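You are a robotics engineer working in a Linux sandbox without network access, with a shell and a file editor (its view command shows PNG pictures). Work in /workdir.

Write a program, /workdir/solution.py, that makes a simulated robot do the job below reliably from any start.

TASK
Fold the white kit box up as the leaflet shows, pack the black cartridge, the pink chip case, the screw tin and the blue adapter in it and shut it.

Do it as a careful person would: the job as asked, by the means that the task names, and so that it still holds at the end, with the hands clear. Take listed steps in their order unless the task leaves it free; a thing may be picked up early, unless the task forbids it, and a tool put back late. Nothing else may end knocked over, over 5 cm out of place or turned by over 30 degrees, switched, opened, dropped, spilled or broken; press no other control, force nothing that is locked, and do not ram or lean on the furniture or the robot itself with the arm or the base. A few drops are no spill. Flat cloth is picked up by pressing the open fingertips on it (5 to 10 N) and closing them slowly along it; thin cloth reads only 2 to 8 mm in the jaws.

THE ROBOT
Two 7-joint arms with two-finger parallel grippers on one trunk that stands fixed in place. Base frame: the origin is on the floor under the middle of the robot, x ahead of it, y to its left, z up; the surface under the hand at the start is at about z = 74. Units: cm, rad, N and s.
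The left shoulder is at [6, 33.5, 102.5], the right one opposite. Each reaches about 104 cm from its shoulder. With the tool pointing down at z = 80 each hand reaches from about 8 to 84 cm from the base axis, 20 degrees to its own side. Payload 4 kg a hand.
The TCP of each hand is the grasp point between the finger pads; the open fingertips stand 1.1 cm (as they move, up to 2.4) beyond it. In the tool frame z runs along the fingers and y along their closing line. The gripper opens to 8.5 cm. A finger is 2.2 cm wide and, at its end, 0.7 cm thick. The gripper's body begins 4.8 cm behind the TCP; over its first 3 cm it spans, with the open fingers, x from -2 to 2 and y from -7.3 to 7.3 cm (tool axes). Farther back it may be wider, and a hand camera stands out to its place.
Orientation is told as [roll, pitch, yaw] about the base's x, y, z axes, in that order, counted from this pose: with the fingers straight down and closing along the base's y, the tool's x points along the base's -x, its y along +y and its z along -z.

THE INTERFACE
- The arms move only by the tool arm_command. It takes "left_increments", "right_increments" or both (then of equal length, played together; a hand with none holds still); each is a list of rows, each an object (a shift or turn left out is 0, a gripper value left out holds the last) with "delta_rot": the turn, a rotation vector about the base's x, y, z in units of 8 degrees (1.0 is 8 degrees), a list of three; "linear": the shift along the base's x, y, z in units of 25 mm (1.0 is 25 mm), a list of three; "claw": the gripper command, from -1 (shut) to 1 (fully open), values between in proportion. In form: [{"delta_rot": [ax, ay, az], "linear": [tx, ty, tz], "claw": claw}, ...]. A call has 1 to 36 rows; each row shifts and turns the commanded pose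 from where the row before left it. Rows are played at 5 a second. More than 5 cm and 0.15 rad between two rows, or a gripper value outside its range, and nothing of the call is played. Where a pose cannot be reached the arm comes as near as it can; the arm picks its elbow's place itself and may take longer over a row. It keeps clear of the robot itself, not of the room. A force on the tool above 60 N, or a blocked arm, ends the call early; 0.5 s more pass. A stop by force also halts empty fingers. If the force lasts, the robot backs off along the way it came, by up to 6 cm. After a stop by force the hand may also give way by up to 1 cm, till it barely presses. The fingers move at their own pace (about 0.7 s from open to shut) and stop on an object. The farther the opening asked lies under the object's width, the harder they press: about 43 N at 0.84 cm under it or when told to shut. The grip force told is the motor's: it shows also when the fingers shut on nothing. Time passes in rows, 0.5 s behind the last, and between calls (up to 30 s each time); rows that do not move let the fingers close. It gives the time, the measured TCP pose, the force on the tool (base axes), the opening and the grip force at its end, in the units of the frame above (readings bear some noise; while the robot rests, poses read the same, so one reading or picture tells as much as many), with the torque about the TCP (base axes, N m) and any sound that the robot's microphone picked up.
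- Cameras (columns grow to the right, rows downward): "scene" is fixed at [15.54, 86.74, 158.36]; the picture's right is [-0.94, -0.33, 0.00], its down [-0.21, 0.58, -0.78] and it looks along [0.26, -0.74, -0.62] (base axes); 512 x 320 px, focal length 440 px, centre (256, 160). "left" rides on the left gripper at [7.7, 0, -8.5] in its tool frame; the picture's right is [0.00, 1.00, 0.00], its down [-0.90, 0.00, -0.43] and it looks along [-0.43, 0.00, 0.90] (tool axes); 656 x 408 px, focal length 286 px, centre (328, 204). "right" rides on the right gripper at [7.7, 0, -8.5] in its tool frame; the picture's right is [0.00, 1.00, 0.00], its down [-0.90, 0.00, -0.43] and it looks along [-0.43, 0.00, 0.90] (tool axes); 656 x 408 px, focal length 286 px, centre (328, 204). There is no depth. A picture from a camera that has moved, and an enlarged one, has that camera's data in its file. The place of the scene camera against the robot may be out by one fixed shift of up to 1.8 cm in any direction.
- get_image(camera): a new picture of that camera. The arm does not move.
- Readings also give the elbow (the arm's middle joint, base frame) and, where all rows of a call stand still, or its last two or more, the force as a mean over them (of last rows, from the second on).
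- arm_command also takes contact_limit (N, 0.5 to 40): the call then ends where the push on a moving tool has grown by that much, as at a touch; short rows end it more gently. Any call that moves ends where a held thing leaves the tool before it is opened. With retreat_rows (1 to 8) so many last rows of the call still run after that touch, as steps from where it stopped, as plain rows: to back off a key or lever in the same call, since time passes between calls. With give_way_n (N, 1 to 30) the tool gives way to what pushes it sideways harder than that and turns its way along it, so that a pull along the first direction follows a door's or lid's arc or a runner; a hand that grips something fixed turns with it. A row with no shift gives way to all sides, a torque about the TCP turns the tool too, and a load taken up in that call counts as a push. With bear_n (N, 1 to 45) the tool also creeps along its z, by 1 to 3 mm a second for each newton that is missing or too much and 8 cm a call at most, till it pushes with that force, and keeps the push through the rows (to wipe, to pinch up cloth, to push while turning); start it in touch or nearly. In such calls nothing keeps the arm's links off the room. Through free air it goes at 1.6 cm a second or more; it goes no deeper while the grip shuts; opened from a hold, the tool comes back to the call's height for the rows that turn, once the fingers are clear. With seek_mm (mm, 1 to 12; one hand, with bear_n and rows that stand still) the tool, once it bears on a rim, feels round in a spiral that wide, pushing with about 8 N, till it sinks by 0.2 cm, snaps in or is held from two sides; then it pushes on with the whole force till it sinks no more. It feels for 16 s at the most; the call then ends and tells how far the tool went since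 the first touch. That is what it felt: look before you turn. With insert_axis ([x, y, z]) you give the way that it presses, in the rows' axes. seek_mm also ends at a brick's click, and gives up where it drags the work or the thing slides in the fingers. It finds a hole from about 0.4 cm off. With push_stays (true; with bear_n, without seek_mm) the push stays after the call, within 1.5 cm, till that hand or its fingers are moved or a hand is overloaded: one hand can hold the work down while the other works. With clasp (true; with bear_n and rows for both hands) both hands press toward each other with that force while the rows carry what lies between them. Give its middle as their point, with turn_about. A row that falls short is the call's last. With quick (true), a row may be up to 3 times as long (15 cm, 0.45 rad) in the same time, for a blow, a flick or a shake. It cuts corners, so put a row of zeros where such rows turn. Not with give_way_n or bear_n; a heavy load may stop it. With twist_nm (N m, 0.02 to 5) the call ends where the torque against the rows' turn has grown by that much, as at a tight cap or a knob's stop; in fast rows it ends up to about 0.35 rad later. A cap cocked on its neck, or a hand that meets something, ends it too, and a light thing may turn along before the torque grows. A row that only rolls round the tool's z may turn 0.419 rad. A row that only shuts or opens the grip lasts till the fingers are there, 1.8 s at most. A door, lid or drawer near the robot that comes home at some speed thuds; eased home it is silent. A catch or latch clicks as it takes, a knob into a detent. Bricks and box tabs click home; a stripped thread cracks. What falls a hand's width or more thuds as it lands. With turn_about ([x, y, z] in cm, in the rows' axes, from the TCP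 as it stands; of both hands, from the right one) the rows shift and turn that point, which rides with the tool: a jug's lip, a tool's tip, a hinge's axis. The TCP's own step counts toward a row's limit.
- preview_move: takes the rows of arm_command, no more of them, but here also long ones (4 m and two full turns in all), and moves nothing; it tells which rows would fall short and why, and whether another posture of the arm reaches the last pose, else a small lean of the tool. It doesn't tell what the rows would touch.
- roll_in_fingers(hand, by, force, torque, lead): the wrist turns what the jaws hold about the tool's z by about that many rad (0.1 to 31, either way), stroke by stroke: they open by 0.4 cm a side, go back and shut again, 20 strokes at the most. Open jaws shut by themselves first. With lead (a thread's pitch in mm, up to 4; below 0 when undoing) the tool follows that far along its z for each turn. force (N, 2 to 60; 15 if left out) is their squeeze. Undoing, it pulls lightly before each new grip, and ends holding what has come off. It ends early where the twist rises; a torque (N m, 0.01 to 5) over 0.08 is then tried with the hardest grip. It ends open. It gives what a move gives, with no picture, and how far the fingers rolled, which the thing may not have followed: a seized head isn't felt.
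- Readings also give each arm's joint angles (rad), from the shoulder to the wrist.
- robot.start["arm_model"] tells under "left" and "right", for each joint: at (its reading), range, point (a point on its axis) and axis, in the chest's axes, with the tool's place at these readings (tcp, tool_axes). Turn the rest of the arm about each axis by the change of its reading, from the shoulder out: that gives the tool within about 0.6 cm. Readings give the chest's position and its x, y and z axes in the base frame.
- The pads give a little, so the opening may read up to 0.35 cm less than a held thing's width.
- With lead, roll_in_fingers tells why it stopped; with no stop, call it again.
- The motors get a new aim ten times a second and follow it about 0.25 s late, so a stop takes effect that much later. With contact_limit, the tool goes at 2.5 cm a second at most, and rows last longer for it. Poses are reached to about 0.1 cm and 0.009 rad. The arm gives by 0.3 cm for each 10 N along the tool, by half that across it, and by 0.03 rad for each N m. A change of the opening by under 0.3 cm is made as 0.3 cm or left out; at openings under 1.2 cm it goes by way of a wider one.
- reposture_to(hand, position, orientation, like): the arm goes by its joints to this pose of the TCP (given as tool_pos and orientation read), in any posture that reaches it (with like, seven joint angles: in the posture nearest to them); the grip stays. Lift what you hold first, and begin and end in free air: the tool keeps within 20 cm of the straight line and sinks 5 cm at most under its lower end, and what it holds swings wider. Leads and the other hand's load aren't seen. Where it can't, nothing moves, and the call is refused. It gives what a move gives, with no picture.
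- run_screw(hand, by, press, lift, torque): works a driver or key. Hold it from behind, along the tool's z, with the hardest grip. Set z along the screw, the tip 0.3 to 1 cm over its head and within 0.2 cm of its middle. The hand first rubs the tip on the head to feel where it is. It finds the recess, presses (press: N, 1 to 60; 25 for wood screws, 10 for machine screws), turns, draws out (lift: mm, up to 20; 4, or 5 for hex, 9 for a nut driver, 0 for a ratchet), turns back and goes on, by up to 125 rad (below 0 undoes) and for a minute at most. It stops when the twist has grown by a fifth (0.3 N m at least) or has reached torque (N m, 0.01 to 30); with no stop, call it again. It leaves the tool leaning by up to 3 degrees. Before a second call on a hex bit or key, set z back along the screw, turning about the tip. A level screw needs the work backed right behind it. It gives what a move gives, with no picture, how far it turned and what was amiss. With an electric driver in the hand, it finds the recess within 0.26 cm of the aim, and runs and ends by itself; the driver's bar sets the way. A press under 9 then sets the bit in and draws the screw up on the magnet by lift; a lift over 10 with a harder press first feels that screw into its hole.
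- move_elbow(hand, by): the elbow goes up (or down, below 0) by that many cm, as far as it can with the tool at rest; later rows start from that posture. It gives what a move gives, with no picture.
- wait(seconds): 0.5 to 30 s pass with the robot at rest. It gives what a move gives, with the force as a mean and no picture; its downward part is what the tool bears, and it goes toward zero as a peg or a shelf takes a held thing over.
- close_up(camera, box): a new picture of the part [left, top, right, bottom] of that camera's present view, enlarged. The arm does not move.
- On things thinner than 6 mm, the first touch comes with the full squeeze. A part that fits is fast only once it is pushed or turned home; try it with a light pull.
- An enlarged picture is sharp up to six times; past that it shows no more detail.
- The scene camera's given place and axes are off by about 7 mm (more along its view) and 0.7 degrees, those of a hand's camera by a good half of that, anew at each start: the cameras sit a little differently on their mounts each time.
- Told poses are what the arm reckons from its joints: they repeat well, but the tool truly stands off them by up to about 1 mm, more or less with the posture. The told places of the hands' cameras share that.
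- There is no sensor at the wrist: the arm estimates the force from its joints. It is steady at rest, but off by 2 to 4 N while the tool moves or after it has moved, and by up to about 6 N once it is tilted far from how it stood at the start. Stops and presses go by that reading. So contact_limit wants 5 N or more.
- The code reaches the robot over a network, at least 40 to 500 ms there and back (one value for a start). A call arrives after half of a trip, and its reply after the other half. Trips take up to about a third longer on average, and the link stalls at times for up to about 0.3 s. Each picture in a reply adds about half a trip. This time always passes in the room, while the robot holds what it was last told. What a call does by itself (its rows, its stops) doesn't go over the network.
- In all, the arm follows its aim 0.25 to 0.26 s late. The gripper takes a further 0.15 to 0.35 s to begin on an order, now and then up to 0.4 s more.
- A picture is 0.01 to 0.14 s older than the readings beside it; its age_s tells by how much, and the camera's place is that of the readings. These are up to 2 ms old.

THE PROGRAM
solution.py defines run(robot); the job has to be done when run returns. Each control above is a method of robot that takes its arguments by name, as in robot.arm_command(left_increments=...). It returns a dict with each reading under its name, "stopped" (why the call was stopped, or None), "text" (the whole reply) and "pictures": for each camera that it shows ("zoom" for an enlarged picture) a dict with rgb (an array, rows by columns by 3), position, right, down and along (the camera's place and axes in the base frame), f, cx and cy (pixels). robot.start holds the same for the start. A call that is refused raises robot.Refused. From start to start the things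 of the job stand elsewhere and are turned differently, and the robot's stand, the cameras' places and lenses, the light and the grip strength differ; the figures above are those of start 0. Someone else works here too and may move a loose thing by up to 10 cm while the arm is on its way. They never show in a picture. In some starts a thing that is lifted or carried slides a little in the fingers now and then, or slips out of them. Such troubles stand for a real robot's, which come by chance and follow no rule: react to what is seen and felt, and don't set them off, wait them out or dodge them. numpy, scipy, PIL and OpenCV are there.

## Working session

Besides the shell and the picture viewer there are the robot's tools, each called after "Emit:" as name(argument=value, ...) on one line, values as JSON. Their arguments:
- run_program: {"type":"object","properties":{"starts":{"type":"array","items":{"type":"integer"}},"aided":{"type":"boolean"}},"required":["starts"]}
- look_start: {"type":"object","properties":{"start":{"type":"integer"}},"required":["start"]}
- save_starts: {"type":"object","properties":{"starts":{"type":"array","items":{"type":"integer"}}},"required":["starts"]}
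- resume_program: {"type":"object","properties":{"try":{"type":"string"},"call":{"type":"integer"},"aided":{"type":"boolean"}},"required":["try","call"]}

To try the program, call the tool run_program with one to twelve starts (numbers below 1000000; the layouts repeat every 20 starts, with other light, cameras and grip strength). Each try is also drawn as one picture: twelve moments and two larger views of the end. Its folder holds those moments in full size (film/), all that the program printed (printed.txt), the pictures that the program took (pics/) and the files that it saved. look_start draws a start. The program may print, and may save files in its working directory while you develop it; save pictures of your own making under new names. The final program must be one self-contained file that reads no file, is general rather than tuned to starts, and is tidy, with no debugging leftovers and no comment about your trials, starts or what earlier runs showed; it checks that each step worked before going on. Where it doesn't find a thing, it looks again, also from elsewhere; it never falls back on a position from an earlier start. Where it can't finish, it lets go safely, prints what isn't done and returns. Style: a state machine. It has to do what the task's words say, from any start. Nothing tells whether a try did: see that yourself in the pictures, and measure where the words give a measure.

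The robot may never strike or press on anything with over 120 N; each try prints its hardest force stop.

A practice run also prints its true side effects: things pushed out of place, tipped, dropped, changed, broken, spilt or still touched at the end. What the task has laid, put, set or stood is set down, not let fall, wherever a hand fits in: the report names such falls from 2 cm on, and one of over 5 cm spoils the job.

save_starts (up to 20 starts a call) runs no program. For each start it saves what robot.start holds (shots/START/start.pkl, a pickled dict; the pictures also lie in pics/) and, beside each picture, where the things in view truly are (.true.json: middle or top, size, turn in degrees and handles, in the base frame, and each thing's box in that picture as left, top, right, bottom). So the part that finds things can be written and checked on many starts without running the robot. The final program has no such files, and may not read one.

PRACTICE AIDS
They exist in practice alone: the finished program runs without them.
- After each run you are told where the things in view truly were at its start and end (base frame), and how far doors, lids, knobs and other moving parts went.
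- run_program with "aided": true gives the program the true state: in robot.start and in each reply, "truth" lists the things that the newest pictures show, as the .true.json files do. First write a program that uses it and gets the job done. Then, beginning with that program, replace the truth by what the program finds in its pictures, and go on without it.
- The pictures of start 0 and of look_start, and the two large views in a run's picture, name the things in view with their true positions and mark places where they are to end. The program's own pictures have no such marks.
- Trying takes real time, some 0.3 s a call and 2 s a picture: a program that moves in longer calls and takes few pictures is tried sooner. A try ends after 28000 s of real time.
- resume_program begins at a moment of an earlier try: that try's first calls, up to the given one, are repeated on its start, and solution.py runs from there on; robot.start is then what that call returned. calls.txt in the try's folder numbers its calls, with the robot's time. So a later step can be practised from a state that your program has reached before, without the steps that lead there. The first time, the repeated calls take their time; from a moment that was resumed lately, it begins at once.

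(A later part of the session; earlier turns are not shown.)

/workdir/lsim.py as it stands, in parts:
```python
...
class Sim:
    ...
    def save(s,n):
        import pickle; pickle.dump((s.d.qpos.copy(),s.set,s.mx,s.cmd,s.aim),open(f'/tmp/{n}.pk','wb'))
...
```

```bash
cd /workdir; cat src/6_stance.py; cat src/dev.py | head -110; cat build
```

```text
# ------------------------------------------------------------------------------------- folding

def rim(size, angle):
    """(along, z) of a panel's outer face, `size` from its crease, at this angle."""
    return size * heading(angle) + CARD / 2 * heading(angle - 90) + [0, CARD / 2]


class Stance:
    """Both hands, shut, on a line across a crease: one pushes from outside, one holds the box.

    A hand is led by the lower edge of the face that it turns to the other hand, through points
    (distance along the line, height, lean, distance to the left of the line).
    """

    def __init__(self, arms, box, name, pusher):
        self.arms, self.box, self.name, self.line = arms, box, name, LINES[name][0]
        self.pusher, self.holder = pusher, OTHER[pusher]
        self.frame = box.pose.copy()
        self.shift = self.table = 0.0       # what the pusher has felt of the true edge and table
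        self.ground = 0.0                   # the height to which it has to be sent to touch the table
        self.above = self.hold = self.idle = None

    @property
    def outward(self):
        return np.r_[heading(self.frame[2] + self.line[2]), 0]

    def pose(self, hand, along, z, lean=0.0, across=0.0):
        sign = 1 if hand == self.pusher else -1
        z = max(z - FINGER * sin(lean), FINGER * abs(sin(lean)) + min(z, -0.03)) + self.ground * (sign > 0)
        return line_pose(self.frame, self.line, along + self.shift + sign * FINGER * cos(lean), z, lean, across,
                         90 - 90 * sign)

    def lead(self, hand, points, step=0.6, dwell=0.0, touch=None):
        if self.arms.move({hand: [self.pose(hand, *point) for point in points]}, step, dwell, touch):
            raise Trouble('a finger has caught on the box')

    def push(self, points, counter=0.0, step=0.6, dwell=0.0):
        """Lead the pusher, while the holder bears `counter` cm against it to keep the box in place."""
        holds = [self.hold + np.r_[amount * self.outward, 0, 0, 0] for amount in np.broadcast_to(counter, len(points))]
        self.arms.move({self.pusher: [self.pose(self.pusher, *point) for point in points], self.holder: holds}, step, dwell)

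    def lag(self):
        """How far the pusher is kept outside the place that it was sent to."""
        return (self.arms.tip(self.pusher) - self.arms.pose[self.pusher][:3]) @ self.outward

    def rise(self):
        return self.arms.tip(self.pusher)[2] - self.table

    def span(self):
        return (self.arms.tip(self.pusher) - self.arms.tip(self.holder)) @ self.outward

    def load(self, hand):
        return self.arms.force(hand) - self.idle[hand]

    def approach(self, pusher_at, holder_at, height=HOVER):
        self.hover(self.pose(self.pusher, pusher_at, height), self.pose(self.holder, holder_at, height), height)

    def hover(self, pusher_pose, holder_pose, height):
        self.above = {self.pusher: pusher_pose, self.holder: holder_pose}
        self.arms.travel(self.above, height, np.mean([pose[1] for pose in self.above.values()]))

    def withdraw(self, height):
        """Go back up to where the hands came from, and open the fingers so that the cameras see between them."""
        self.arms.lift(HOVER)
        paths = {hand: [within_reach(hand, altered(pose, z=height, gap=FULL_GAP))] for hand, pose in self.above.items()}
        self.arms.move(paths, dwell=0.8, exact=False)

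    def descend(self, pusher_point, holder_point):
        """Come down to these points, in the box's frame as it has last been seen."""
        self.frame = self.box.pose.copy()
        self.come_down(self.pose(self.pusher, *pusher_point), self.pose(self.holder, *holder_point))

    def come_down(self, pusher_pose, holder_pose):
        goals = {self.pusher: pusher_pose, self.holder: holder_pose}
        self.arms.move({hand: [altered(goal, z=goal[2] + 4)] for hand, goal in goals.items()})
        self.arms.lower(goals, touch=14)
        self.idle = {hand: self.arms.force(hand) for hand in HANDS}

    def bear_down(self, force, pusher_at=None):
        """Press the box onto the table with the holder; the pusher feels for the table meanwhile."""
        now = self.arms.pose[self.holder]
        touching = CARD + FINGER * sin(now[4])
        self.hold = altered(now, z=touching - force / 19)
        paths = {self.holder: [self.hold]}
        if pusher_at is not None:
            paths[self.pusher] = [self.pose(self.pusher, pusher_at, -0.4)]
        self.arms.move(paths, step=0.5, dwell=0.4)
        felt = self.load(self.holder)[2]
        if felt < 0.4 * force:
            raise Trouble('the holding hand does not bear on the box')
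        self.hold[2] = touching - force / 19 * np.clip(force / felt, 0.75, 1.5)
        if pusher_at is not None:
            self.table = self.ground = min(self.arms.tip(self.pusher)[2], 0.05)
            if self.arms.tip(self.pusher)[2] > 0.3:
                raise Trouble('the pushing hand stands on something')

    def skim(self, along):
        """Slide the pusher to this place, and send it lower until it does touch the table there."""
        for _ in range(4):
            self.push([(along, 0)], step=0.4, dwell=0.2)
            if self.rise() < 0.05 or self.ground < -0.5:
                return
            self.ground -= min(self.rise(), 0.25)

    def feel_edge(self, edge):
        """Slide the pusher against the blank's edge and take over where it really is."""
        for depth in (0.7, 1.3):
            self.skim(edge + 0.6)
            self.push([(edge - depth, 0)], 0.4, step=0.4, dwell=0.2)
            if self.lag() > 0.35:
                self.shift += self.lag() - depth
                return
        raise Trouble('the edge of the blank is not where it was seen')

    def lift_edge(self, crease, size, angle, dwell, eased=1.5):
        """Press against the edge of a flat panel and take it up by friction, pressing harder each time that it slips.

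        `eased` is how far the pusher is sent past the edge once that is off the table. Returns the
        span of the hands while the panel lay flat.
        """
        self.feel_edge(crease + size)
        angles = np.linspace(0, angle, 9)[1:]
        sink = 0.2 + 2 * np.clip(self.rise(), 0, 0.25)      # in some postures the tip rides up under load
        for more in (0.0, 0.25, 0.5):
            if sink + more > 0.35:
                self.push([(crease + size + 0.5, 0), (crease + size + 0.4, -0.2)], step=0.4, dwell=0.2)
            self.push([(crease + size - 1.5 - more, -sink - more)], 0.55 * (1.5 + more), step=0.4, dwell=0.2)
            flat = self.span()
            depths = np.interp(angles, [3, 10], [1.5 + more, eased + more])
            self.push([rim(size, a) + [crease - depth, -0.05] for a, depth in zip(angles, depths)], 0.5 * depths,
                      step=0.5, dwell=dwell)
            if self.lag() > 0.2:
                return flat
            self.let_down(crease, size, angle)
        raise Trouble('the edge of the blank slips off the finger')

    def let_down(self, crease, size, angle):
        """Let a lifted edge spring back, and wait outside it."""
        self.push([rim(size, 0.8 * angle) + [crease + 0.2, 0], rim(size, 0.4 * angle) + [crease + 1.1, 0],
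                   (crease + size + 1.1, 0)], step=0.9)

    def fold_side(self):
        """Fold a side up from its present angle, and so far over that it springs back to its place."""
        size, angle, over = SIDE_HEIGHT, self.box.angle[self.name], 157
        if angle < 12:
            self.lift_edge(0, size, 40, 0.8)
            self.let_down(0, size, 40)
            angle = 16
        low = size * sin(16)
        angles = np.linspace(min(angle, 85), 90, 8)
        firm = np.interp(angles, [30, 70], [1.0, 0.4])
        start = rim(size, angles[0]) - [0, low]
        self.push([start + [0.6, 0]] + [rim(size, a) - [f, low] for a, f in zip(angles, firm)], np.r_[0, firm / 2])
        self.push([rim(size - low, a) for a in np.linspace(100, over, 6)], dwell=4.0)
        self.push([rim(size - low, a) for a in np.linspace(over, 100, 4)] + [(2.8, size - 0.7), (2.8, 8)], step=1.2)

    def fold_ear(self, end, side_angle):
        """Swing in the ear at one end (1 or -1) of a standing side."""
        def behind(angle, height=1.45):
            reach, normal = np.interp(angle, [60, 130], [4.3, 3.7]), np.abs(heading(angle))
            clear = CARD / 2 + max(normal @ [FINGER, 0.65], normal @ [0.72, 1.25])
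            along = 1.3 * cos(side_angle) - reach * sin(angle) + clear * cos(angle)
            return along - FINGER, height, 8, end * (EAR_U + reach * cos(angle) + clear * sin(angle))
        self.push([behind(-25, 8), behind(-25, 8), behind(-25, 2)], step=3.5)
        self.push([behind(a) for a in np.linspace(0, 147, 11)], step=1.3, dwell=2.4)
        self.push([behind(a) for a in np.linspace(125, 50, 4)] + [behind(50, 8)], step=2.2)

    def crease_wall_top(self):
        """Lift the front edge, then push it in by a measured way: any less breaks no crease, any more the wrong one."""
        size = WALL + WALL_TOP + INNER_WALL
        flat = self.lift_edge(FLOOR_U, size, 24, 0.2, eased=1.0)
        for _ in range(9):
            if flat - self.span() > 1.28:
                break
            self.arms.move({self.pusher: [self.arms.pose[self.pusher] - np.r_[0.15 * self.outward, 0, 0, 0]]}, dwell=0.4)
        self.let_down(FLOOR_U, size, 24)

    def curl_front_wall(self):
        """Raise the front wall, with its inner half curled over ahead of it."""
        edge = FLOOR_U + WALL + WALL_TOP + INNER_WALL
        self.push([(edge, 0), (edge - 0.8, 0)], [0, 0.4], step=0.4, dwell=0.2)
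        # For each leg: the depth of the push, and keys of front wall's angle, curl and reach on the inner wall.
        legs = [(0.85, [(0, 20, 2.0), (0, 30, 2.4), (0, 40, 2.6), (0, 50, 2.7)]),
                (0.7, [(2, 60, 2.6), (4, 70, 2.6), (8, 78, 2.6)]),
                (0.5, [(15, 80, 2.5), (25, 82, 2.5), (35, 84, 2.5)]),
                (0.2, [(45, 85, 2.6), (55, 87, 2.6), (65, 89, 2.6), (74, 92, 2.6)])]
        for depth, keys in legs:
            self.push([np.array(curl_point(*key)) - [depth, 0] for key in keys], 0.7 * (depth - 0.2), dwell=0.2)

    def right_front_wall(self):
        """Stand up a curled front wall that has sprung back, and slide over its top."""
        self.push([(12, 2.6), (9, 3.4), (7.4, 3.9)], 0.2, dwell=0.2)
        self.push([(7.3, 4.5), (6.9, 4.85), (5.9, 4.9)], 0.2, step=0.3, dwell=0.2)

    def lock_front_wall(self):
        """Turn the inner wall down over the ears and draw it forward until its tabs snap in."""
        def draw(points, counter, step, dwell):
            self.push([(along - 2 * FINGER, z, -lean) for along, z, lean in points], -counter, step, dwell)
        self.push([(5.0, 5.2)], step=0.5)
        draw([(7.2, 4.3, 0)], 0, 0.5, 0.4)
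        draw([(7.2, 4.45, 0), (4.7, 4.4, 0), (4.3, 3.2, 0), (4.4, 2.0, 0)], 0.1, 0.6, 0.2)
        self.hold[2] -= 0.45
        draw([(4.9, 1.1, 0), (5.4, 0.7, 0)], 0.6, 0.5, 0.8)
        draw([(6.2, 0.65, 4)], 0.9, 0.3, 0.6)
        clicks, ground = self.arms.clicks, self.ground
        for more in (0.0, 0.4, 0.8):
            for along, counter in ((7.0, 1.2), (7.8, 1.5), (8.4, 1.7), (9.0, 1.85)):
                draw([(along + more, 0.65, 8)], counter + more / 3, 0.3, 0.6)
                self.ground = ground - 0.6 * max(self.arms.tip(self.pusher)[2] - self.arms.pose[self.pusher][2], 0)
            self.ground = ground
            draw([(5.5, 0.7, 8)], 0.3, 0.5, 0.2)
            if self.arms.clicks >= clicks + 2:
                break
        self.hold[2] += 0.45
        draw([(5.0, 7.0, 0), (8.1, 5.5, 0)], 0.3, 1.0, 0.2)
        draw([(8.1, 3.8, 0)], 0.3, 0.3, 0.6)
        draw([(8.1, 8.0, 0)], 0.0, 1.0, 0.0)

    def brace(self):
        """Set the holder on the front wall's rim, so that the tray neither slides nor tips."""
        self.lead(self.holder, [(-6.85, 4.95, 30), (-6.35, 3.95, 30)], step=0.5, dwell=0.4)
        if self.load(self.holder)[2] < 8:
            raise Trouble('the bracing hand has missed the front wall')

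    def release_brace(self):
        self.lead(self.holder, [(-7.25, 5.15, 30), (-8.5, 7.0, 25), (-11.5, 8.0, 5)], step=1.0)

    def behind_lid(self, points, step=0.6, dwell=0.0, touch=None):
        """Lead the pusher through pairs of (u, z) and lean."""
        self.lead(self.pusher, [(*point, lean) for point, lean in points], step, dwell, touch)

    def tilt_lid(self, lid, flap):
        """Swing the lid up by the flap's edge, from these present angles, and let it come back: it then stays half open."""
        def edge(slope, bend, depth=0.3):
            back = min(0.15 * slope, 7.5)
            return flap_edge(back, slope - back, bend) - low * heading(max(slope + bend, 90)) - [depth, 0], 0
        low = min(flap_edge(0, lid, flap)[1] - 0.05, 1.7)
        slopes = np.linspace(lid, 86, 13)
        bends = np.maximum(np.interp(slopes, [12, 45], [52, 28]), flap)
        bending = [edge(lid, bend) for bend in np.linspace(flap, bends[0], 4)]
        self.behind_lid([edge(lid, flap, -1.2)] + bending, 0.4, 0.2, touch=20)
        self.behind_lid(list(map(edge, slopes, bends)), 0.8, 1.0, touch=20)
        self.behind_lid([edge(slope, bends[-1], 0) for slope in np.linspace(80, 36, 6)] + [edge(32, bends[-1], -0.8)], 1.0)

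    def raise_lid(self):
        """Push the half-open lid up, slide down its back, and lift the back wall by the corner between the two."""
        def corner(slope, lean):
            return lid_point(0.1 * slope, 0.9 * slope, LID + 0.15) - 1.7 * heading(90 - lean), lean
        self.behind_lid([corner(30, 17)], 1.0, touch=15)
        on_face = [(lid_point(8, lid, 12), 35) for lid in (62, 69)]
        self.behind_lid([corner(42, 18), corner(52, 22), corner(60, 28)] + on_face, 1.0, 0.2)
        self.behind_lid([(lid_point(back, 76 - back, reach), 35) for back, reach in ((6, 9), (4, 6), (2, 3))], 1.0, touch=25)
        self.behind_lid([((12.5, 0), 32), ((12.1, 0), 22), ((10.9, 0), 22)], 0.4, 0.4)
        # Keys of the back wall's angle, the depth of the push, how far it bears below the lid's crease, and the lean.
        keys = ((20, 0.9, 0.3, 22), (32, 0.8, 0.4, 24), (45, 0.7, 0.6, 26),
                (60, 0.6, 0.8, 26), (75, 0.5, 0.8, 20), (90, 0.5, 0.8, 10))
        points = [(lid_point(back, 0, -below) - [depth, 0], lean) for back, depth, below, lean in keys]
        self.behind_lid(points[:2], 0.3, 0.2)
        self.behind_lid(points[2:], dwell=3.0)
        self.behind_lid([(lid_point(70, 0, -0.8), 20), (lid_point(50, 0, -0.8), 35), ((16, 4), 35), ((17, 12), 20)], 1.0)

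    def bring_lid_over(self, back, lid):
        """Push the lid over next to its crease until the back wall stands, and bear on that corner."""
        self.behind_lid([(lid_point(back, lid, 1) + [2, 0.3], 35), (lid_point(back, lid + 6, 1), 35)], 0.8)
        keys = ((55, 48, 0.3, 35), (62, 48, 0.3, 32), (70, 48, 0.3, 30), (80, 52, 0.4, 30), (90, 52, 0.4, 30))
        self.behind_lid([(lid_point(wall, max(bend, lid), 1) - [depth, 0], lean)
                         for wall, bend, depth, lean in keys if wall > back], dwell=0.4)
        self.behind_lid([(lid_point(90, 60, 1.6) - [0.3, 0], 30)], 0.3, 0.4)
        self.roll_lid(60)

    def roll_lid(self, lid, ahead=0.5):
        """Tilt the pusher, whose end lies flat across the lid's crease, and with it the lid."""
        self.behind_lid([(lid_point(90, lid, 1.6) - [ahead, 1.25], 90 - lid)], 0.4, 0.4)

    def tuck_flap(self, rest):
        """With the holder, bend the flap in by its edge; rubbing along that edge lets the lid slide down."""
        tips = [flap_edge(90, 72, flap) for flap in np.linspace(rest, 106, 7)]
        points = [(u + CARD / 2, max(z - 1.4, FRONT_RIM[1] + 0.35)) for u, z in tips]
        self.lead(self.holder, [np.add(points[0], [-1.5, 0])] + points, 0.5, 0.2)
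        self.roll_lid(83, 0.75)
        u, z = points[-1]
        self.lead(self.holder, [(u, z, 0, 2.0), (u - 0.3, z, 0, -1.0), (-7.5, 5.4, 0, -1.0), (-8, 9, 10)], 0.5)

    def press_lid(self):
        """Press the lid home with the holder, which then is the last to let go of it."""
        self.lead(self.holder, [(-3.5, 9, 10), (-3.5, 6, 10), (-3.5, 4.5, 10)], dwell=2.0)
        self.arms.lift(HOVER, [self.pusher])
        self.lead(self.holder, [(-3.5, 7, 10), (-6, HOVER, 10)], dwell=2.0)


class WingStance(Stance):
    """The holder bears on the box's floor, and the other hand takes a wing of the standing lid between its fingers."""

    GRIP = 9.4      # how far from the lid's crease a wing is taken

    def on_lid(self, reach):
        """(u, z) in the middle of the lid's card, `reach` from its crease, as the lid has last been seen."""
        back, lid = self.box.angle['back wall'], self.box.angle['lid']
        return lid_point(back, lid, reach) - CARD / 2 * heading(back + lid - 90)

    def at_wing(self, u, z, angle, reach, gap, lean=SWING_LEAN):
        """The pose with a finger on each side of a wing that stands at this angle, `reach` from its crease at (u, z)."""
        side = np.sign(self.line[2])
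        line = u, side * LID_V, side * (90 + angle)
        return altered(line_pose(self.box.pose, line, reach, z, lean, facing=180), gap=gap)

    def approach_wing(self):
        u, _ = self.on_lid(self.GRIP)
        self.hover(self.at_wing(u, HIGH_HOVER, 0, 3.0, 5.0, lean=0), self.pose(self.holder, -8.2, HIGH_HOVER), HIGH_HOVER)

    def descend_to_wing(self):
        self.frame = self.box.pose.copy()
        u, z = self.on_lid(self.GRIP)
        self.come_down(self.at_wing(u, z + 5, 0, 3.0, 5.0), self.pose(self.holder, -8.2, 1.8, 25))

    def swing_wing(self):
        """Pinch the wing and turn it in, as far as the inner finger has room."""
        arms, hand, rest = self.arms, self.pusher, self.box.angle[self.name]
        (upright, _), (u, z) = self.on_lid(0), self.on_lid(self.GRIP)
        arms.lower({hand: self.at_wing(u, z, rest, 2.4, 5.0)})
        arms.move({hand: [self.at_wing(upright, z, rest, 2.4, 5.0)]})
        arms.set_gap(hand, 3.5)
        arms.set_gap(hand, 0.1)
        arms.move({hand: [self.at_wing(upright, z, angle, 2.4, 0.1) for angle in np.linspace(rest, 108, 12)]}, dwell=3.0)
        arms.move({hand: [self.at_wing(upright, z, angle, 2.4, 0.1) for angle in np.linspace(100, 66, 5)]})
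        arms.set_gap(hand, 2.8)
        arms.move({hand: [self.at_wing(upright, z + 4, 66, 6.0, 2.8)]}, step=1.0)

    def press_wing(self):
        """Slide the open fingers over the lid's edge and its half-folded wing, and press the two together."""
        def go(ahead, angle, reach, gap, dwell=0.0):
            pose = self.at_wing(u - ahead, z, angle, reach, gap, PRESS_LEAN)
            for _ in range(4):      # the robot stops each time that the card slides on the pads
                with suppress(Slip):
                    return self.arms.move({self.pusher: [pose]}, 0.5, dwell)
        u, z = self.on_lid(self.GRIP)
        self.arms.move({self.pusher: [self.at_wing(u - 1.5, z + 4, 0, 6.5, 3.6),
                                      self.at_wing(u - 1.0, z, -20, 5.0, 3.6, PRESS_LEAN)]})
        go(0.7, -20, 2.2, 3.6)
        go(0.9, -20, 0.8, 3.6)
        go(1.3, -20, 0.3, 2.7, dwell=0.6)
        go(1.4, -15, -0.5, 2.7)
        go(1.3, 0, -2.2, 2.7)
        go(0.8, 0, -2.2, 1.25, dwell=4.0)
        go(1.3, 0, -2.2, 2.8, dwell=0.4)
        go(2.0, 0, -2.2, 5.2, dwell=0.6)
        go(2.0, 0, 3.5, 5.2)
# ---------------- dev logging
import pickle, time
TRUTH = {}; LOG = []; DEV = {'n': 0, 'last': {}, 'verbose': VERBOSE}
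AB = {'left side':'SL','right side':'SR','left front ear':'fl','right front ear':'fr','left back ear':'bl','right back ear':'br','front wall':'F','wall top':'T','inner wall':'I','back wall':'B','lid':'L','left lid wing':'wl','right lid wing':'wr','lid flap':'fp'}
def take_truth(r):
    for t in r.get('truth') or []:
        TRUTH[t['name'].replace('white kit box', '').strip() or 'box'] = t
def changes(key='last'):
    last = DEV.setdefault(key, {}); o = ''
    for n, a in AB.items():
        if n in TRUTH and abs(TRUTH[n]['now'] - last.get(n, 0)) > 1.5:
            last[n] = TRUTH[n]['now']; o += f' {a}={last[n]:.0f}'
    for n in ['box'] + list(PARTS):
        if n in TRUTH:
            t = TRUTH[n]; q = np.r_[t['centre'], t['yaw'] / 5, t.get('tilt', 0) / 5]
            if n not in last or np.abs(q - last[n]).max() > 0.35:
                last[n] = q; o += f" {n.split()[0]}({q[0]:.1f} {q[1]:.1f} {q[2]-74:.1f} y{wrap(t['yaw']+90):.0f}" + (f" t{t['tilt']}" if t.get('tilt') else '') + ')'
    return o
def note(*a): DEV['file'].write(' '.join(map(str, a)) + '\n'); DEV['file'].flush()
class Spy:
    def __init__(s, robot):
        s.r = robot; s.Refused = robot.Refused; s.start = robot.start
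        if 'left_tool_pos' not in s.start: s.start = robot.wait(seconds=0.5)
        take_truth(robot.start); s.keep('start', s.start, {})
    def keep(s, name, r, k):
        e = {a: b for a, b in r.items() if a not in ('pictures', 'arm_model')}
        e.update(wall=time.time(), call=DEV['n'], what=name, state=DEV.get('state'), pictures={c: {a: b for a, b in p.items() if a != 'rgb'} for c, p in r.get('pictures', {}).items()})
        LOG.append(e)
    def __getattr__(s, name):
        def f(**k):
            DEV['n'] += 1
            r = getattr(s.r, name)(**k); take_truth(r); s.keep(name, r, k)
            if name == 'arm_command':
                o = f"#{DEV['n']}"; job = DEV.get('job'); P = job.box.pose if job and job.box.pose is not None else np.zeros(3)
                for h in HANDS:
                    if h + '_increments' in k:
                        ax = Rotation.from_euler('xyz', r[h + '_orientation']).as_matrix() @ TOOL_DOWN
                        p = np.array(r[h + '_tool_pos']) + ax[:, 2] * tip_beyond_tcp(r[h + '_grip_width']); q = local(P, p); F = local(P * [0, 0, 1], r[h + '_force'])
                        o += f" {h[0].upper()}[{q[0]:.1f} {q[1]:.1f} {p[2]-74:.2f}|{F[0]:.0f} {F[1]:.0f} {r[h + '_force'][2]:.0f}" + (f"|w{r[h + '_grip_width']} {r[h + '_grip_force']:.0f}N" if r[h + '_grip_width'] > .05 else '') + (f"|j7 {np.degrees(r[h + '_joint angles'][6]):.0f}" if p[2] > 84 else '') + ']'
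                ex = [l for l in r['text'].split('\n') if l and not l.startswith(('clock', 'left_', 'right_', 'chest', 'left joints', 'right joints', 'stops so far', 'truth'))]
                note(o, changes(), *(['  !', str(ex)[:300]] if ex else []))
            elif (c := changes()): note(f"#{DEV['n']} {name}", c)
            return r
        return f
def spy_eyes(job):
    eyes = job.eyes
    def report(tag, t0):
        b = job.box
        if b.pose is None: return note('   ~', tag, 'no box')
        o = f"   ~{tag} #{DEV['n']} {time.process_time()-t0:.1f}s q{DEV.get('q', 0):.2f} box({b.pose[0]:.1f} {b.pose[1]:.1f} {wrap(b.pose[2]):.1f})"
        last = DEV.setdefault('est', {})
        for n, a in AB.items():
            if abs(b.angle[n] - last.get(n, 0)) > 1.5:
                last[n] = b.angle[n]; o += f' {a}={b.angle[n]:.0f}' + (f"/{TRUTH[n]['now']:.0f}" if n in TRUTH else '')
        for n, p in job.parts.items():
            if n in eyes.in_sight:
                if n in TRUTH:
                    e = length(p[:2] - TRUTH[n]['centre'][:2]); a = 0 if n == ROUND_PART else wrap(p[2] - TRUTH[n]['yaw'] - 90, 180)
                    if e > 0.45 or abs(a) > 6: o += f" BAD {n.split()[0]} {e:.2f} {a:.0f}"
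                if n not in last or length(p[:2] - last[n]) > 0.5:
                    last[n] = p[:2].copy(); o += f" {n.split()[0]}({p[0]:.1f} {p[1]:.1f} {p[2]:.0f})"
        o += ' sight ' + ''.join(n[:2] + ',' for n in PARTS if n in eyes.in_sight)
        note(o)
    def wrapf(name):
        f = getattr(eyes, name)
        def g(*a, **k):
            t0 = time.process_time()
            LOG.append({'what': 'eyes.' + name, 'call': DEV['n'], 'args': a, 'pose': None if job.box.pose is None else job.box.pose.copy(), 'angle': dict(job.box.angle),
                        'parts': {n: p.copy() for n, p in job.parts.items()}, 'mounts': {h: m.copy() for h, m in eyes.mounts.items()}, 'wood': dict(eyes.wood)})
            try: return f(*a, **k)
            finally: report(name, t0)
        setattr(eyes, name, g)
    wrapf('look'); wrapf('survey')
    adopt, slid = eyes.adopt, eyes.has_slid
    def adopt2(match):
        DEV['q'] = match.quality(3); return adopt(match)
    def slid2(hand, name, before):
        now = eyes.hold_picture(hand, name)
        l = cv2.matchTemplate(now, before[76:-76, 26:-26], cv2.TM_CCOEFF_NORMED)
        note('   ~slid', np.array(np.unravel_index(l.argmax(), l.shape)) - [76, 26], f'{l.max():.2f} {l[68:-68, 18:-18].max():.2f}')
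        return l[68:-68, 18:-18].max() < max(l.max() - 0.15, 0.55)
    eyes.adopt = adopt2; eyes.has_slid = slid2
def run(robot):
    DEV['file'] = open('log.txt', 'w')
    job = DEV['job'] = Job(Spy(robot))
    spy_eyes(job)
    def wrapped(name, f):
        def g():
            DEV['state'] = name
            if name != 'decide': note(f"== {name} {job.subject if isinstance(job.subject, str) else np.round(job.subject, 1) if isinstance(job.subject, np.ndarray) else job.subject and job.subject[0]} #{DEV['n']} t={job.arms.reading['clock']:.0f}")
            if STOP and STOP(job, name): raise SystemExit
            try: return f()
            except Trouble as t: note('!! ', t); raise
            finally:
                if name != 'decide' and VERBOSE: print(f"#{DEV['n']} {name}:{changes('state')}" if False else f"#{DEV['n']} {name}:{changes('st')}")
        return g
    job.states = {n: wrapped(n, f) for n, f in job.states.items()}
    try: job.run()
    except SystemExit: pass
    finally:
        pickle.dump(LOG, open('log.pkl', 'wb')); print('calls', DEV['n'], 'clock', job.arms.reading['clock'])
#!/bin/bash
# ./build final | stub | dev  [extra file]
cd /workdir
case $1 in
 final) cat src/[1-7]_*.py > solution.py;;
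 stub) (cat src/[1-35-7]_*.py; echo "VERBOSE=${V:-0}; STOP=None"; cat src/stub.py src/dev.py $2) > solution.py;;
 dev) (cat src/[1-7]_*.py; echo "VERBOSE=${V:-0}; STOP=None"; cat src/dev.py $2) > solution.py;;
esac
python3 -m py_compile solution.py && python3 -c "import solution"
```

```bash
cd /workdir; ls runs/084_start108/pics | grep png | tail -32 | tr '\n' ' '; python3 - <<'E'
from PIL import Image, ImageDraw
import glob,os
ps=sorted(glob.glob('runs/084_start108/pics/*_left.png')+glob.glob('runs/084_start108/pics/*_right.png'))
ps=[p for p in ps if int(os.path.basename(p)[:3])>=181][:12]
m=Image.new('RGB',(440*4,274*3))
for i,p in enumerate(ps):
    t=Image.open(p).convert('RGB').resize((440,274)); ImageDraw.Draw(t).text((3,3),os.path.basename(p),fill=(255,255,0))
    m.paste(t,(440*(i%4),274*(i//4)))
m.save('/tmp/a.png')
E
```

```text
133_left.png 134_right.png 138_left.png 139_right.png 183_left.png 184_right.png 187_left.png 188_right.png 195_left.png 196_right.png 199_left.png 200_right.png 204_left.png 205_right.png 216_left.png 217_right.png 219_left.png 220_right.png 241_left.png 242_right.png 244_left.png 245_right.png 261_left.png 262_right.png 264_left.png 265_right.png 281_left.png 282_right.png 284_left.png 285_right.png 300_left.png 301_right.png 
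```

View /tmp/a.png

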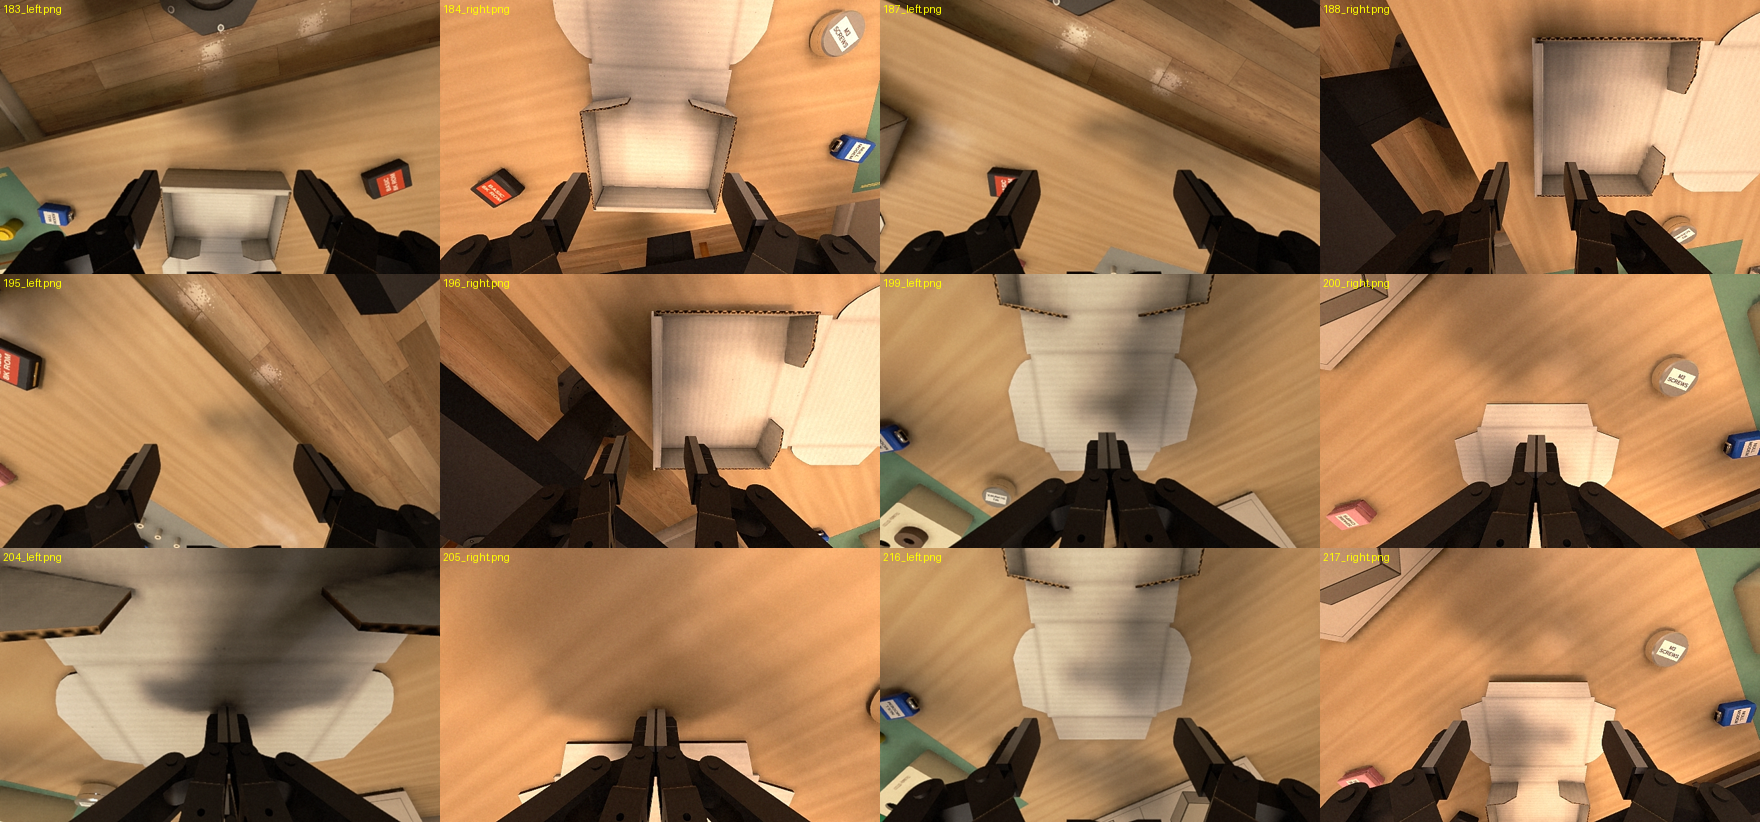

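```bash
cd /workdir; python3 - <<'E'
from PIL import Image, ImageDraw
import glob,os
ps=sorted(glob.glob('runs/084_start108/pics/*_left.png')+glob.glob('runs/084_start108/pics/*_right.png'))
ps=[p for p in ps if int(os.path.basename(p)[:3])>=219][:12]
m=Image.new('RGB',(440*4,274*3))
for i,p in enumerate(ps):
    t=Image.open(p).convert('RGB').resize((440,274)); ImageDraw.Draw(t).text((3,3),os.path.basename(p),fill=(255,255,0))
    m.paste(t,(440*(i%4),274*(i//4)))
m.save('/tmp/a.png')
E
cat src/2_arms.py
```

```text
# ------------------------------------------------------------------------------------ the arms

FINGER = 1.1            # half the width of a finger
FULL_GAP = 8.5
TIP_TO_WRIST = 33.35
UPPER_ARM, FOREARM = 42.1, 31.4
SHOULDER = {hand: np.array([6.0, 33.5 * SIDE[hand], 102.5 - TABLE]) for hand in HANDS}
TOOL_DOWN = np.diag([-1.0, 1.0, -1.0])
ELBOW_SWING = np.array([-0.55, 0, -1, 0, 0.75, 0, -0.6])    # how the joints turn as an elbow swings outward


def tool_axes(azimuth, lean):
    c, s, cl, sl = cos(azimuth), sin(azimuth), cos(lean), sin(lean)
    return np.array([[cl * c, s, -sl * c], [cl * s, -c, -sl * s], [-sl, 0.0, -cl]])


def tip_beyond_tcp(gap):
    return np.sqrt(5.75 ** 2 - (gap / 2 - 0.56) ** 2) - 3.32


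def tool_up(pose):
    azimuth, lean = pose[..., 3], pose[..., 4]
    return np.stack([sin(lean) * cos(azimuth), sin(lean) * sin(azimuth), cos(lean)], -1)


def wrist_of(pose):
    return pose[..., :3] + TIP_TO_WRIST * tool_up(pose)


def elbow_of(hand, pose):
    """Where the elbow settles for a pose: above the line to the wrist and a little outward."""
    span = wrist_of(pose) - SHOULDER[hand]
    distance = length(span)[..., None]
    along = span / distance
    foot = np.minimum((distance ** 2 + UPPER_ARM ** 2 - FOREARM ** 2) / (2 * distance), UPPER_ARM)
    out = np.array([0.0, 0.3 * SIDE[hand], 1.0])
    out = out - (along @ out)[..., None] * along
    return SHOULDER[hand] + foot * along + np.sqrt(UPPER_ARM ** 2 - foot ** 2) * out / length(out)[..., None]


def strain(hand, pose):
    """0 for a pose that the arm takes with ease; it grows as the arm nears its limits."""
    wrist = wrist_of(pose)
    distance = length(wrist - SHOULDER[hand])
    forearm = elbow_of(hand, pose) - wrist
    bend = np.degrees(np.arccos(np.clip(np.sum(forearm * tool_up(pose), -1) / length(forearm), -1, 1)))
    excess = [distance - 69.5, 27.5 - distance, (bend - 106) / 3, 15 - length(wrist[..., :2])]
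    return np.maximum(excess, 0).sum(0)


def room_between(poses):
    """How near the middle lines of the two arms come to each other, with the hands in these poses."""
    joints = {hand: (SHOULDER[hand], elbow_of(hand, pose), wrist_of(pose), pose[..., :3]) for hand, pose in poses.items()}
    rooms = []
    for hand, (_, elbow, wrist, _) in joints.items():
        other = joints[OTHER[hand]]
        for point, (start, end) in product((wrist, (wrist + elbow) / 2), zip(other, other[1:])):
            share = np.sum((point - start) * (end - start), -1) / length(end - start) ** 2
            rooms.append(length(point - start - np.clip(share, 0, 1)[..., None] * (end - start)))
    return np.min(rooms, 0)


def roll_room(hand, pose):
    """How far the hand is from the end of its roll, where its camera points at the elbow."""
    return np.abs(wrap(pose[..., 3] - bearing(elbow_of(hand, pose) - wrist_of(pose))))


def within_reach(hand, pose):
    """The pose, drawn toward the shoulder at the same height if it lies too far out."""
    span = wrist_of(pose) - SHOULDER[hand]
    share = min(np.sqrt(72 ** 2 - span[2] ** 2) / length(span[:2]), 1)
    return pose + np.r_[(share - 1) * span[:2], 0, 0, 0, 0]


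def altered(pose, **values):
    pose = np.array(pose, float)
    for key, value in values.items():
        pose[('x', 'y', 'z', 'azimuth', 'lean', 'gap').index(key)] = value
    return pose


class Arms:
    """Moves the fingertips along straight lines and keeps track of what has been commanded."""

    def __init__(self, robot):
        self.robot = robot
        self.reading = robot.start
        self.pose, self.sent = {}, {}
        self.missed = {hand: [] for hand in HANDS}      # poses at which a hand fell short
        self.clicks = 0
        for hand in HANDS:
            self.adopt_reading(hand, min(self.gap(hand), FULL_GAP))

    def gap(self, hand):
        return float(self.reading[hand + '_grip_width'])

    def force(self, hand):
        return np.array(self.reading[hand + '_force'], float)

    def tcp(self, hand):
        axes = Rotation.from_euler('xyz', self.reading[hand + '_orientation']).as_matrix() @ TOOL_DOWN
        return np.array(self.reading[hand + '_tool_pos']) - [0, 0, TABLE], axes

    def tip(self, hand):
        point, axes = self.tcp(hand)
        return point + axes[:, 2] * tip_beyond_tcp(self.gap(hand))

    def strain(self, hand, pose):
        """A pose's strain, and more of it near where this hand has fallen short before."""
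        offsets = [length(wrist_of(pose) - wrist_of(missed)) + 0.05 * np.abs(wrap(pose[..., 3] - missed[3]))
                   for missed in self.missed[hand]]
        return strain(hand, pose) + sum(5 * np.maximum(1 - offset / 14, 0) for offset in offsets)

    def adopt_reading(self, hand, gap):
        point, axes = self.sent[hand] = self.tcp(hand)
        azimuth = np.degrees(np.arctan2(axes[0, 1], -axes[1, 1]))
        lean = np.degrees(np.arcsin(-axes[2, 0]))
        self.pose[hand] = np.r_[point + axes[:, 2] * tip_beyond_tcp(gap), azimuth, lean, gap]

    def row_to(self, hand, pose):
        axes = tool_axes(pose[3], pose[4])
        point = pose[:3] - axes[:, 2] * tip_beyond_tcp(pose[5])
        last_point, last_axes = self.sent[hand]
        self.pose[hand], self.sent[hand] = pose, (point, axes)
        turn = np.degrees(Rotation.from_matrix(axes @ last_axes.T).as_rotvec())
        return {'linear': ((point - last_point) / 2.5).tolist(), 'delta_rot': (turn / 8).tolist(),
                'claw': float(np.clip(2 * pose[5] / FULL_GAP - 1, -1, 1))}

    def move(self, paths, step=3.0, dwell=0.0, touch=None, turn=8.0, exact=True):
        """Lead each hand through its list of poses, by `step` cm and `turn` degrees a row.

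        The lists are played together. With `touch` (N) the move ends at a contact and returns True.
        Unless it has to be `exact`, it may also end where a hand falls short of a pose.
        """
        last = {hand: self.pose[hand] for hand in paths}
        track = []
        for index in range(max(len(path) for path in paths.values())):
            change = {}
            for hand, path in paths.items():
                change[hand] = np.array(path[min(index, len(path) - 1)], float) - last[hand]
                change[hand][3] = wrap(change[hand][3])
            count = max(max(length(c[:3]) / step, length(c[3:5]) / turn, 1) for c in change.values())
            count = int(np.ceil(count - 1e-6))
            track += [{hand: last[hand] + change[hand] * k / count for hand in paths} for k in range(1, count + 1)]
            last = track[-1]
        track += [last] * int(round(5 * dwell))
        options = {'contact_limit': touch} if touch else {}
        for first in range(0, len(track), 36):
            rows = {hand + '_increments': [self.row_to(hand, poses[hand]) for poses in track[first:first + 36]]
                    for hand in paths}
            if self.play(rows, options, exact):
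                return True
        return False

    def play(self, rows, options, exact):
        hands = [hand for hand in HANDS if hand + '_increments' in rows]
        try:
            self.reading = self.robot.arm_command(**rows, **options)
        except self.robot.Refused as refusal:
            for hand in hands:
                self.adopt_reading(hand, self.pose[hand][5])
            raise Trouble(f'a move was refused ({refusal})')
        text, stopped = self.reading['text'], self.reading['stopped']
        self.clicks += sum(line.count('click') for line in text.splitlines() if line.startswith('heard'))
        short = [hand for hand in hands if f'{hand} hand out of reach' in text]
        for hand in hands if stopped or short else ():
            self.adopt_reading(hand, self.pose[hand][5])
        if short and exact:
            self.missed[short[0]].append(self.pose[short[0]])
            raise Trouble(f'the {short[0]} hand could not reach its pose')
        if stopped and not options:
            raise (Slip if 'left the tool' in stopped else Trouble)(f'a move was stopped ({stopped})')
        return bool(stopped or short)

    def lower(self, goals, touch=10):
        """Go down slowly to these poses, at which nothing should touch the hands."""
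        if self.move({hand: [goal] for hand, goal in goals.items()}, step=0.5, dwell=0.2, touch=touch):
            raise Trouble('a hand met something on its way down')

    def set_gap(self, hand, gap):
        self.move({hand: [altered(self.pose[hand], gap=gap)]}, dwell=0.8)

    def lift(self, height, hands=HANDS):
        """Draw the hands straight up; one after the other where the arms are in each other's way."""
        for group in [hands] + 2 * [[hand] for hand in hands]:
            low = [hand for hand in group if self.pose[hand][2] < height - 0.3]
            if low:
                self.move({hand: [altered(self.pose[hand], z=height)] for hand in low}, step=3.0, exact=False)
                self.catch_up(low)
        if min(self.pose[hand][2] for hand in hands) < 7:
            raise Trouble('a hand cannot be lifted clear')

    def catch_up(self, hands):
        """Go on from where these free hands are, if that is not where they were sent."""
        for hand in hands:
            if length(self.tcp(hand)[0] - self.sent[hand][0]) > 0.3:
                self.adopt_reading(hand, self.pose[hand][5])

    def swing_elbow_out(self, hand):
        """Take an elbow that points inward out of the other arm's way, with the hand staying where it is."""
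        joints = np.array(self.reading[hand + '_joint angles'])
        if joints[2] > -0.25:
            like = joints + (joints[2] + 0.6) * ELBOW_SWING
            with suppress(self.robot.Refused):
                self.reading = self.robot.reposture_to(hand=hand, position=self.reading[hand + '_tool_pos'],
                                                       orientation=self.reading[hand + '_orientation'], like=like.tolist())
                self.adopt_reading(hand, self.pose[hand][5])

    def last_joint(self, hand, goal, turn):
        """The angle that the hand's last joint will have when it has gone to a pose with this turn."""
        elbow = np.array(self.reading[hand + '_elbow']) - [0, 0, TABLE]
        swing = wrap(bearing(elbow_of(hand, goal) - wrist_of(goal)) - bearing(elbow - wrist_of(self.pose[hand])))
        return np.degrees(self.reading[hand + '_joint angles'][6]) - SIDE[hand] * (turn - swing)

    def roll_to(self, hand, goal):
        """The turn that brings the hand to a pose without passing the end of its last joint."""
        turn = wrap(goal[3] - self.pose[hand][3])
        joint = self.last_joint(hand, goal, turn)
        return turn - SIDE[hand] * (wrap(joint - 12) + 12 - joint)

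    def waiting_pose(self, hand, poses, height):
        """An easy pose for this hand that leaves the other one room to go through these poses."""
        now, side = self.pose[hand], SIDE[hand]
        aside = max(np.max(side * np.array(poses)[:, 1]) + 32, side * now[1], 10)
        pose = altered(now, x=np.clip(now[0], 36, 52), y=side * aside, z=max(now[2], height), lean=0)
        joint = self.last_joint(hand, pose, 0)
        return altered(pose, azimuth=now[3] + side * (joint - np.clip(joint, -120, 120)))

    def make_way(self, hand, poses):
        """Take the other hand out of the way if this one would come near it in these poses."""
        other = OTHER[hand]
        goal = self.waiting_pose(other, poses, self.pose[other][2])
        if abs(goal[1] - self.pose[other][1]) > 3:
            self.move({other: [goal]}, step=4.4)

    def travel(self, goals, height, middle):
        """Bring the hands over to new poses at a safe height, turning them on their own sides.

        `middle` is the y that divides these sides. A hand without a goal waits on its side.
        """
        self.lift(height)
        goals = {hand: within_reach(hand, np.array(goal, float)) for hand, goal in goals.items()}
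        paths = {}
        for hand in HANDS:
            now, side = self.pose[hand], SIDE[hand]
            goal = goals[hand] if hand in goals else self.waiting_pose(hand, [(0, middle), goals[OTHER[hand]][:2]], height)
            turn = self.roll_to(hand, goal)
            start, end = (np.array([np.clip(pose[0], 36, 56), side * max(side * middle + 22, side * pose[1]),
                                    max(pose[2], height), now[3] + turned, 0, goal[5]])
                          for pose, turned in ((now, np.clip(turn, -15, 15)), (goal, turn)))
            near = abs(turn) < 20 and length(goal[:2] - now[:2]) < 8
            paths[hand] = [] if near else list(np.linspace(start, end, 4)) if hand in goals else [goal]
            paths[hand] += [goal]
        self.move(paths, step=4.4, dwell=0.2, exact=False)
        self.catch_up(HANDS)
        if any(length(self.pose[hand][:3] - goal[:3]) > 1 or abs(wrap(self.pose[hand][3] - goal[3])) > 10
               for hand, goal in goals.items()):
            self.move({hand: [path[-1]] for hand, path in paths.items()}, dwell=0.2)
```

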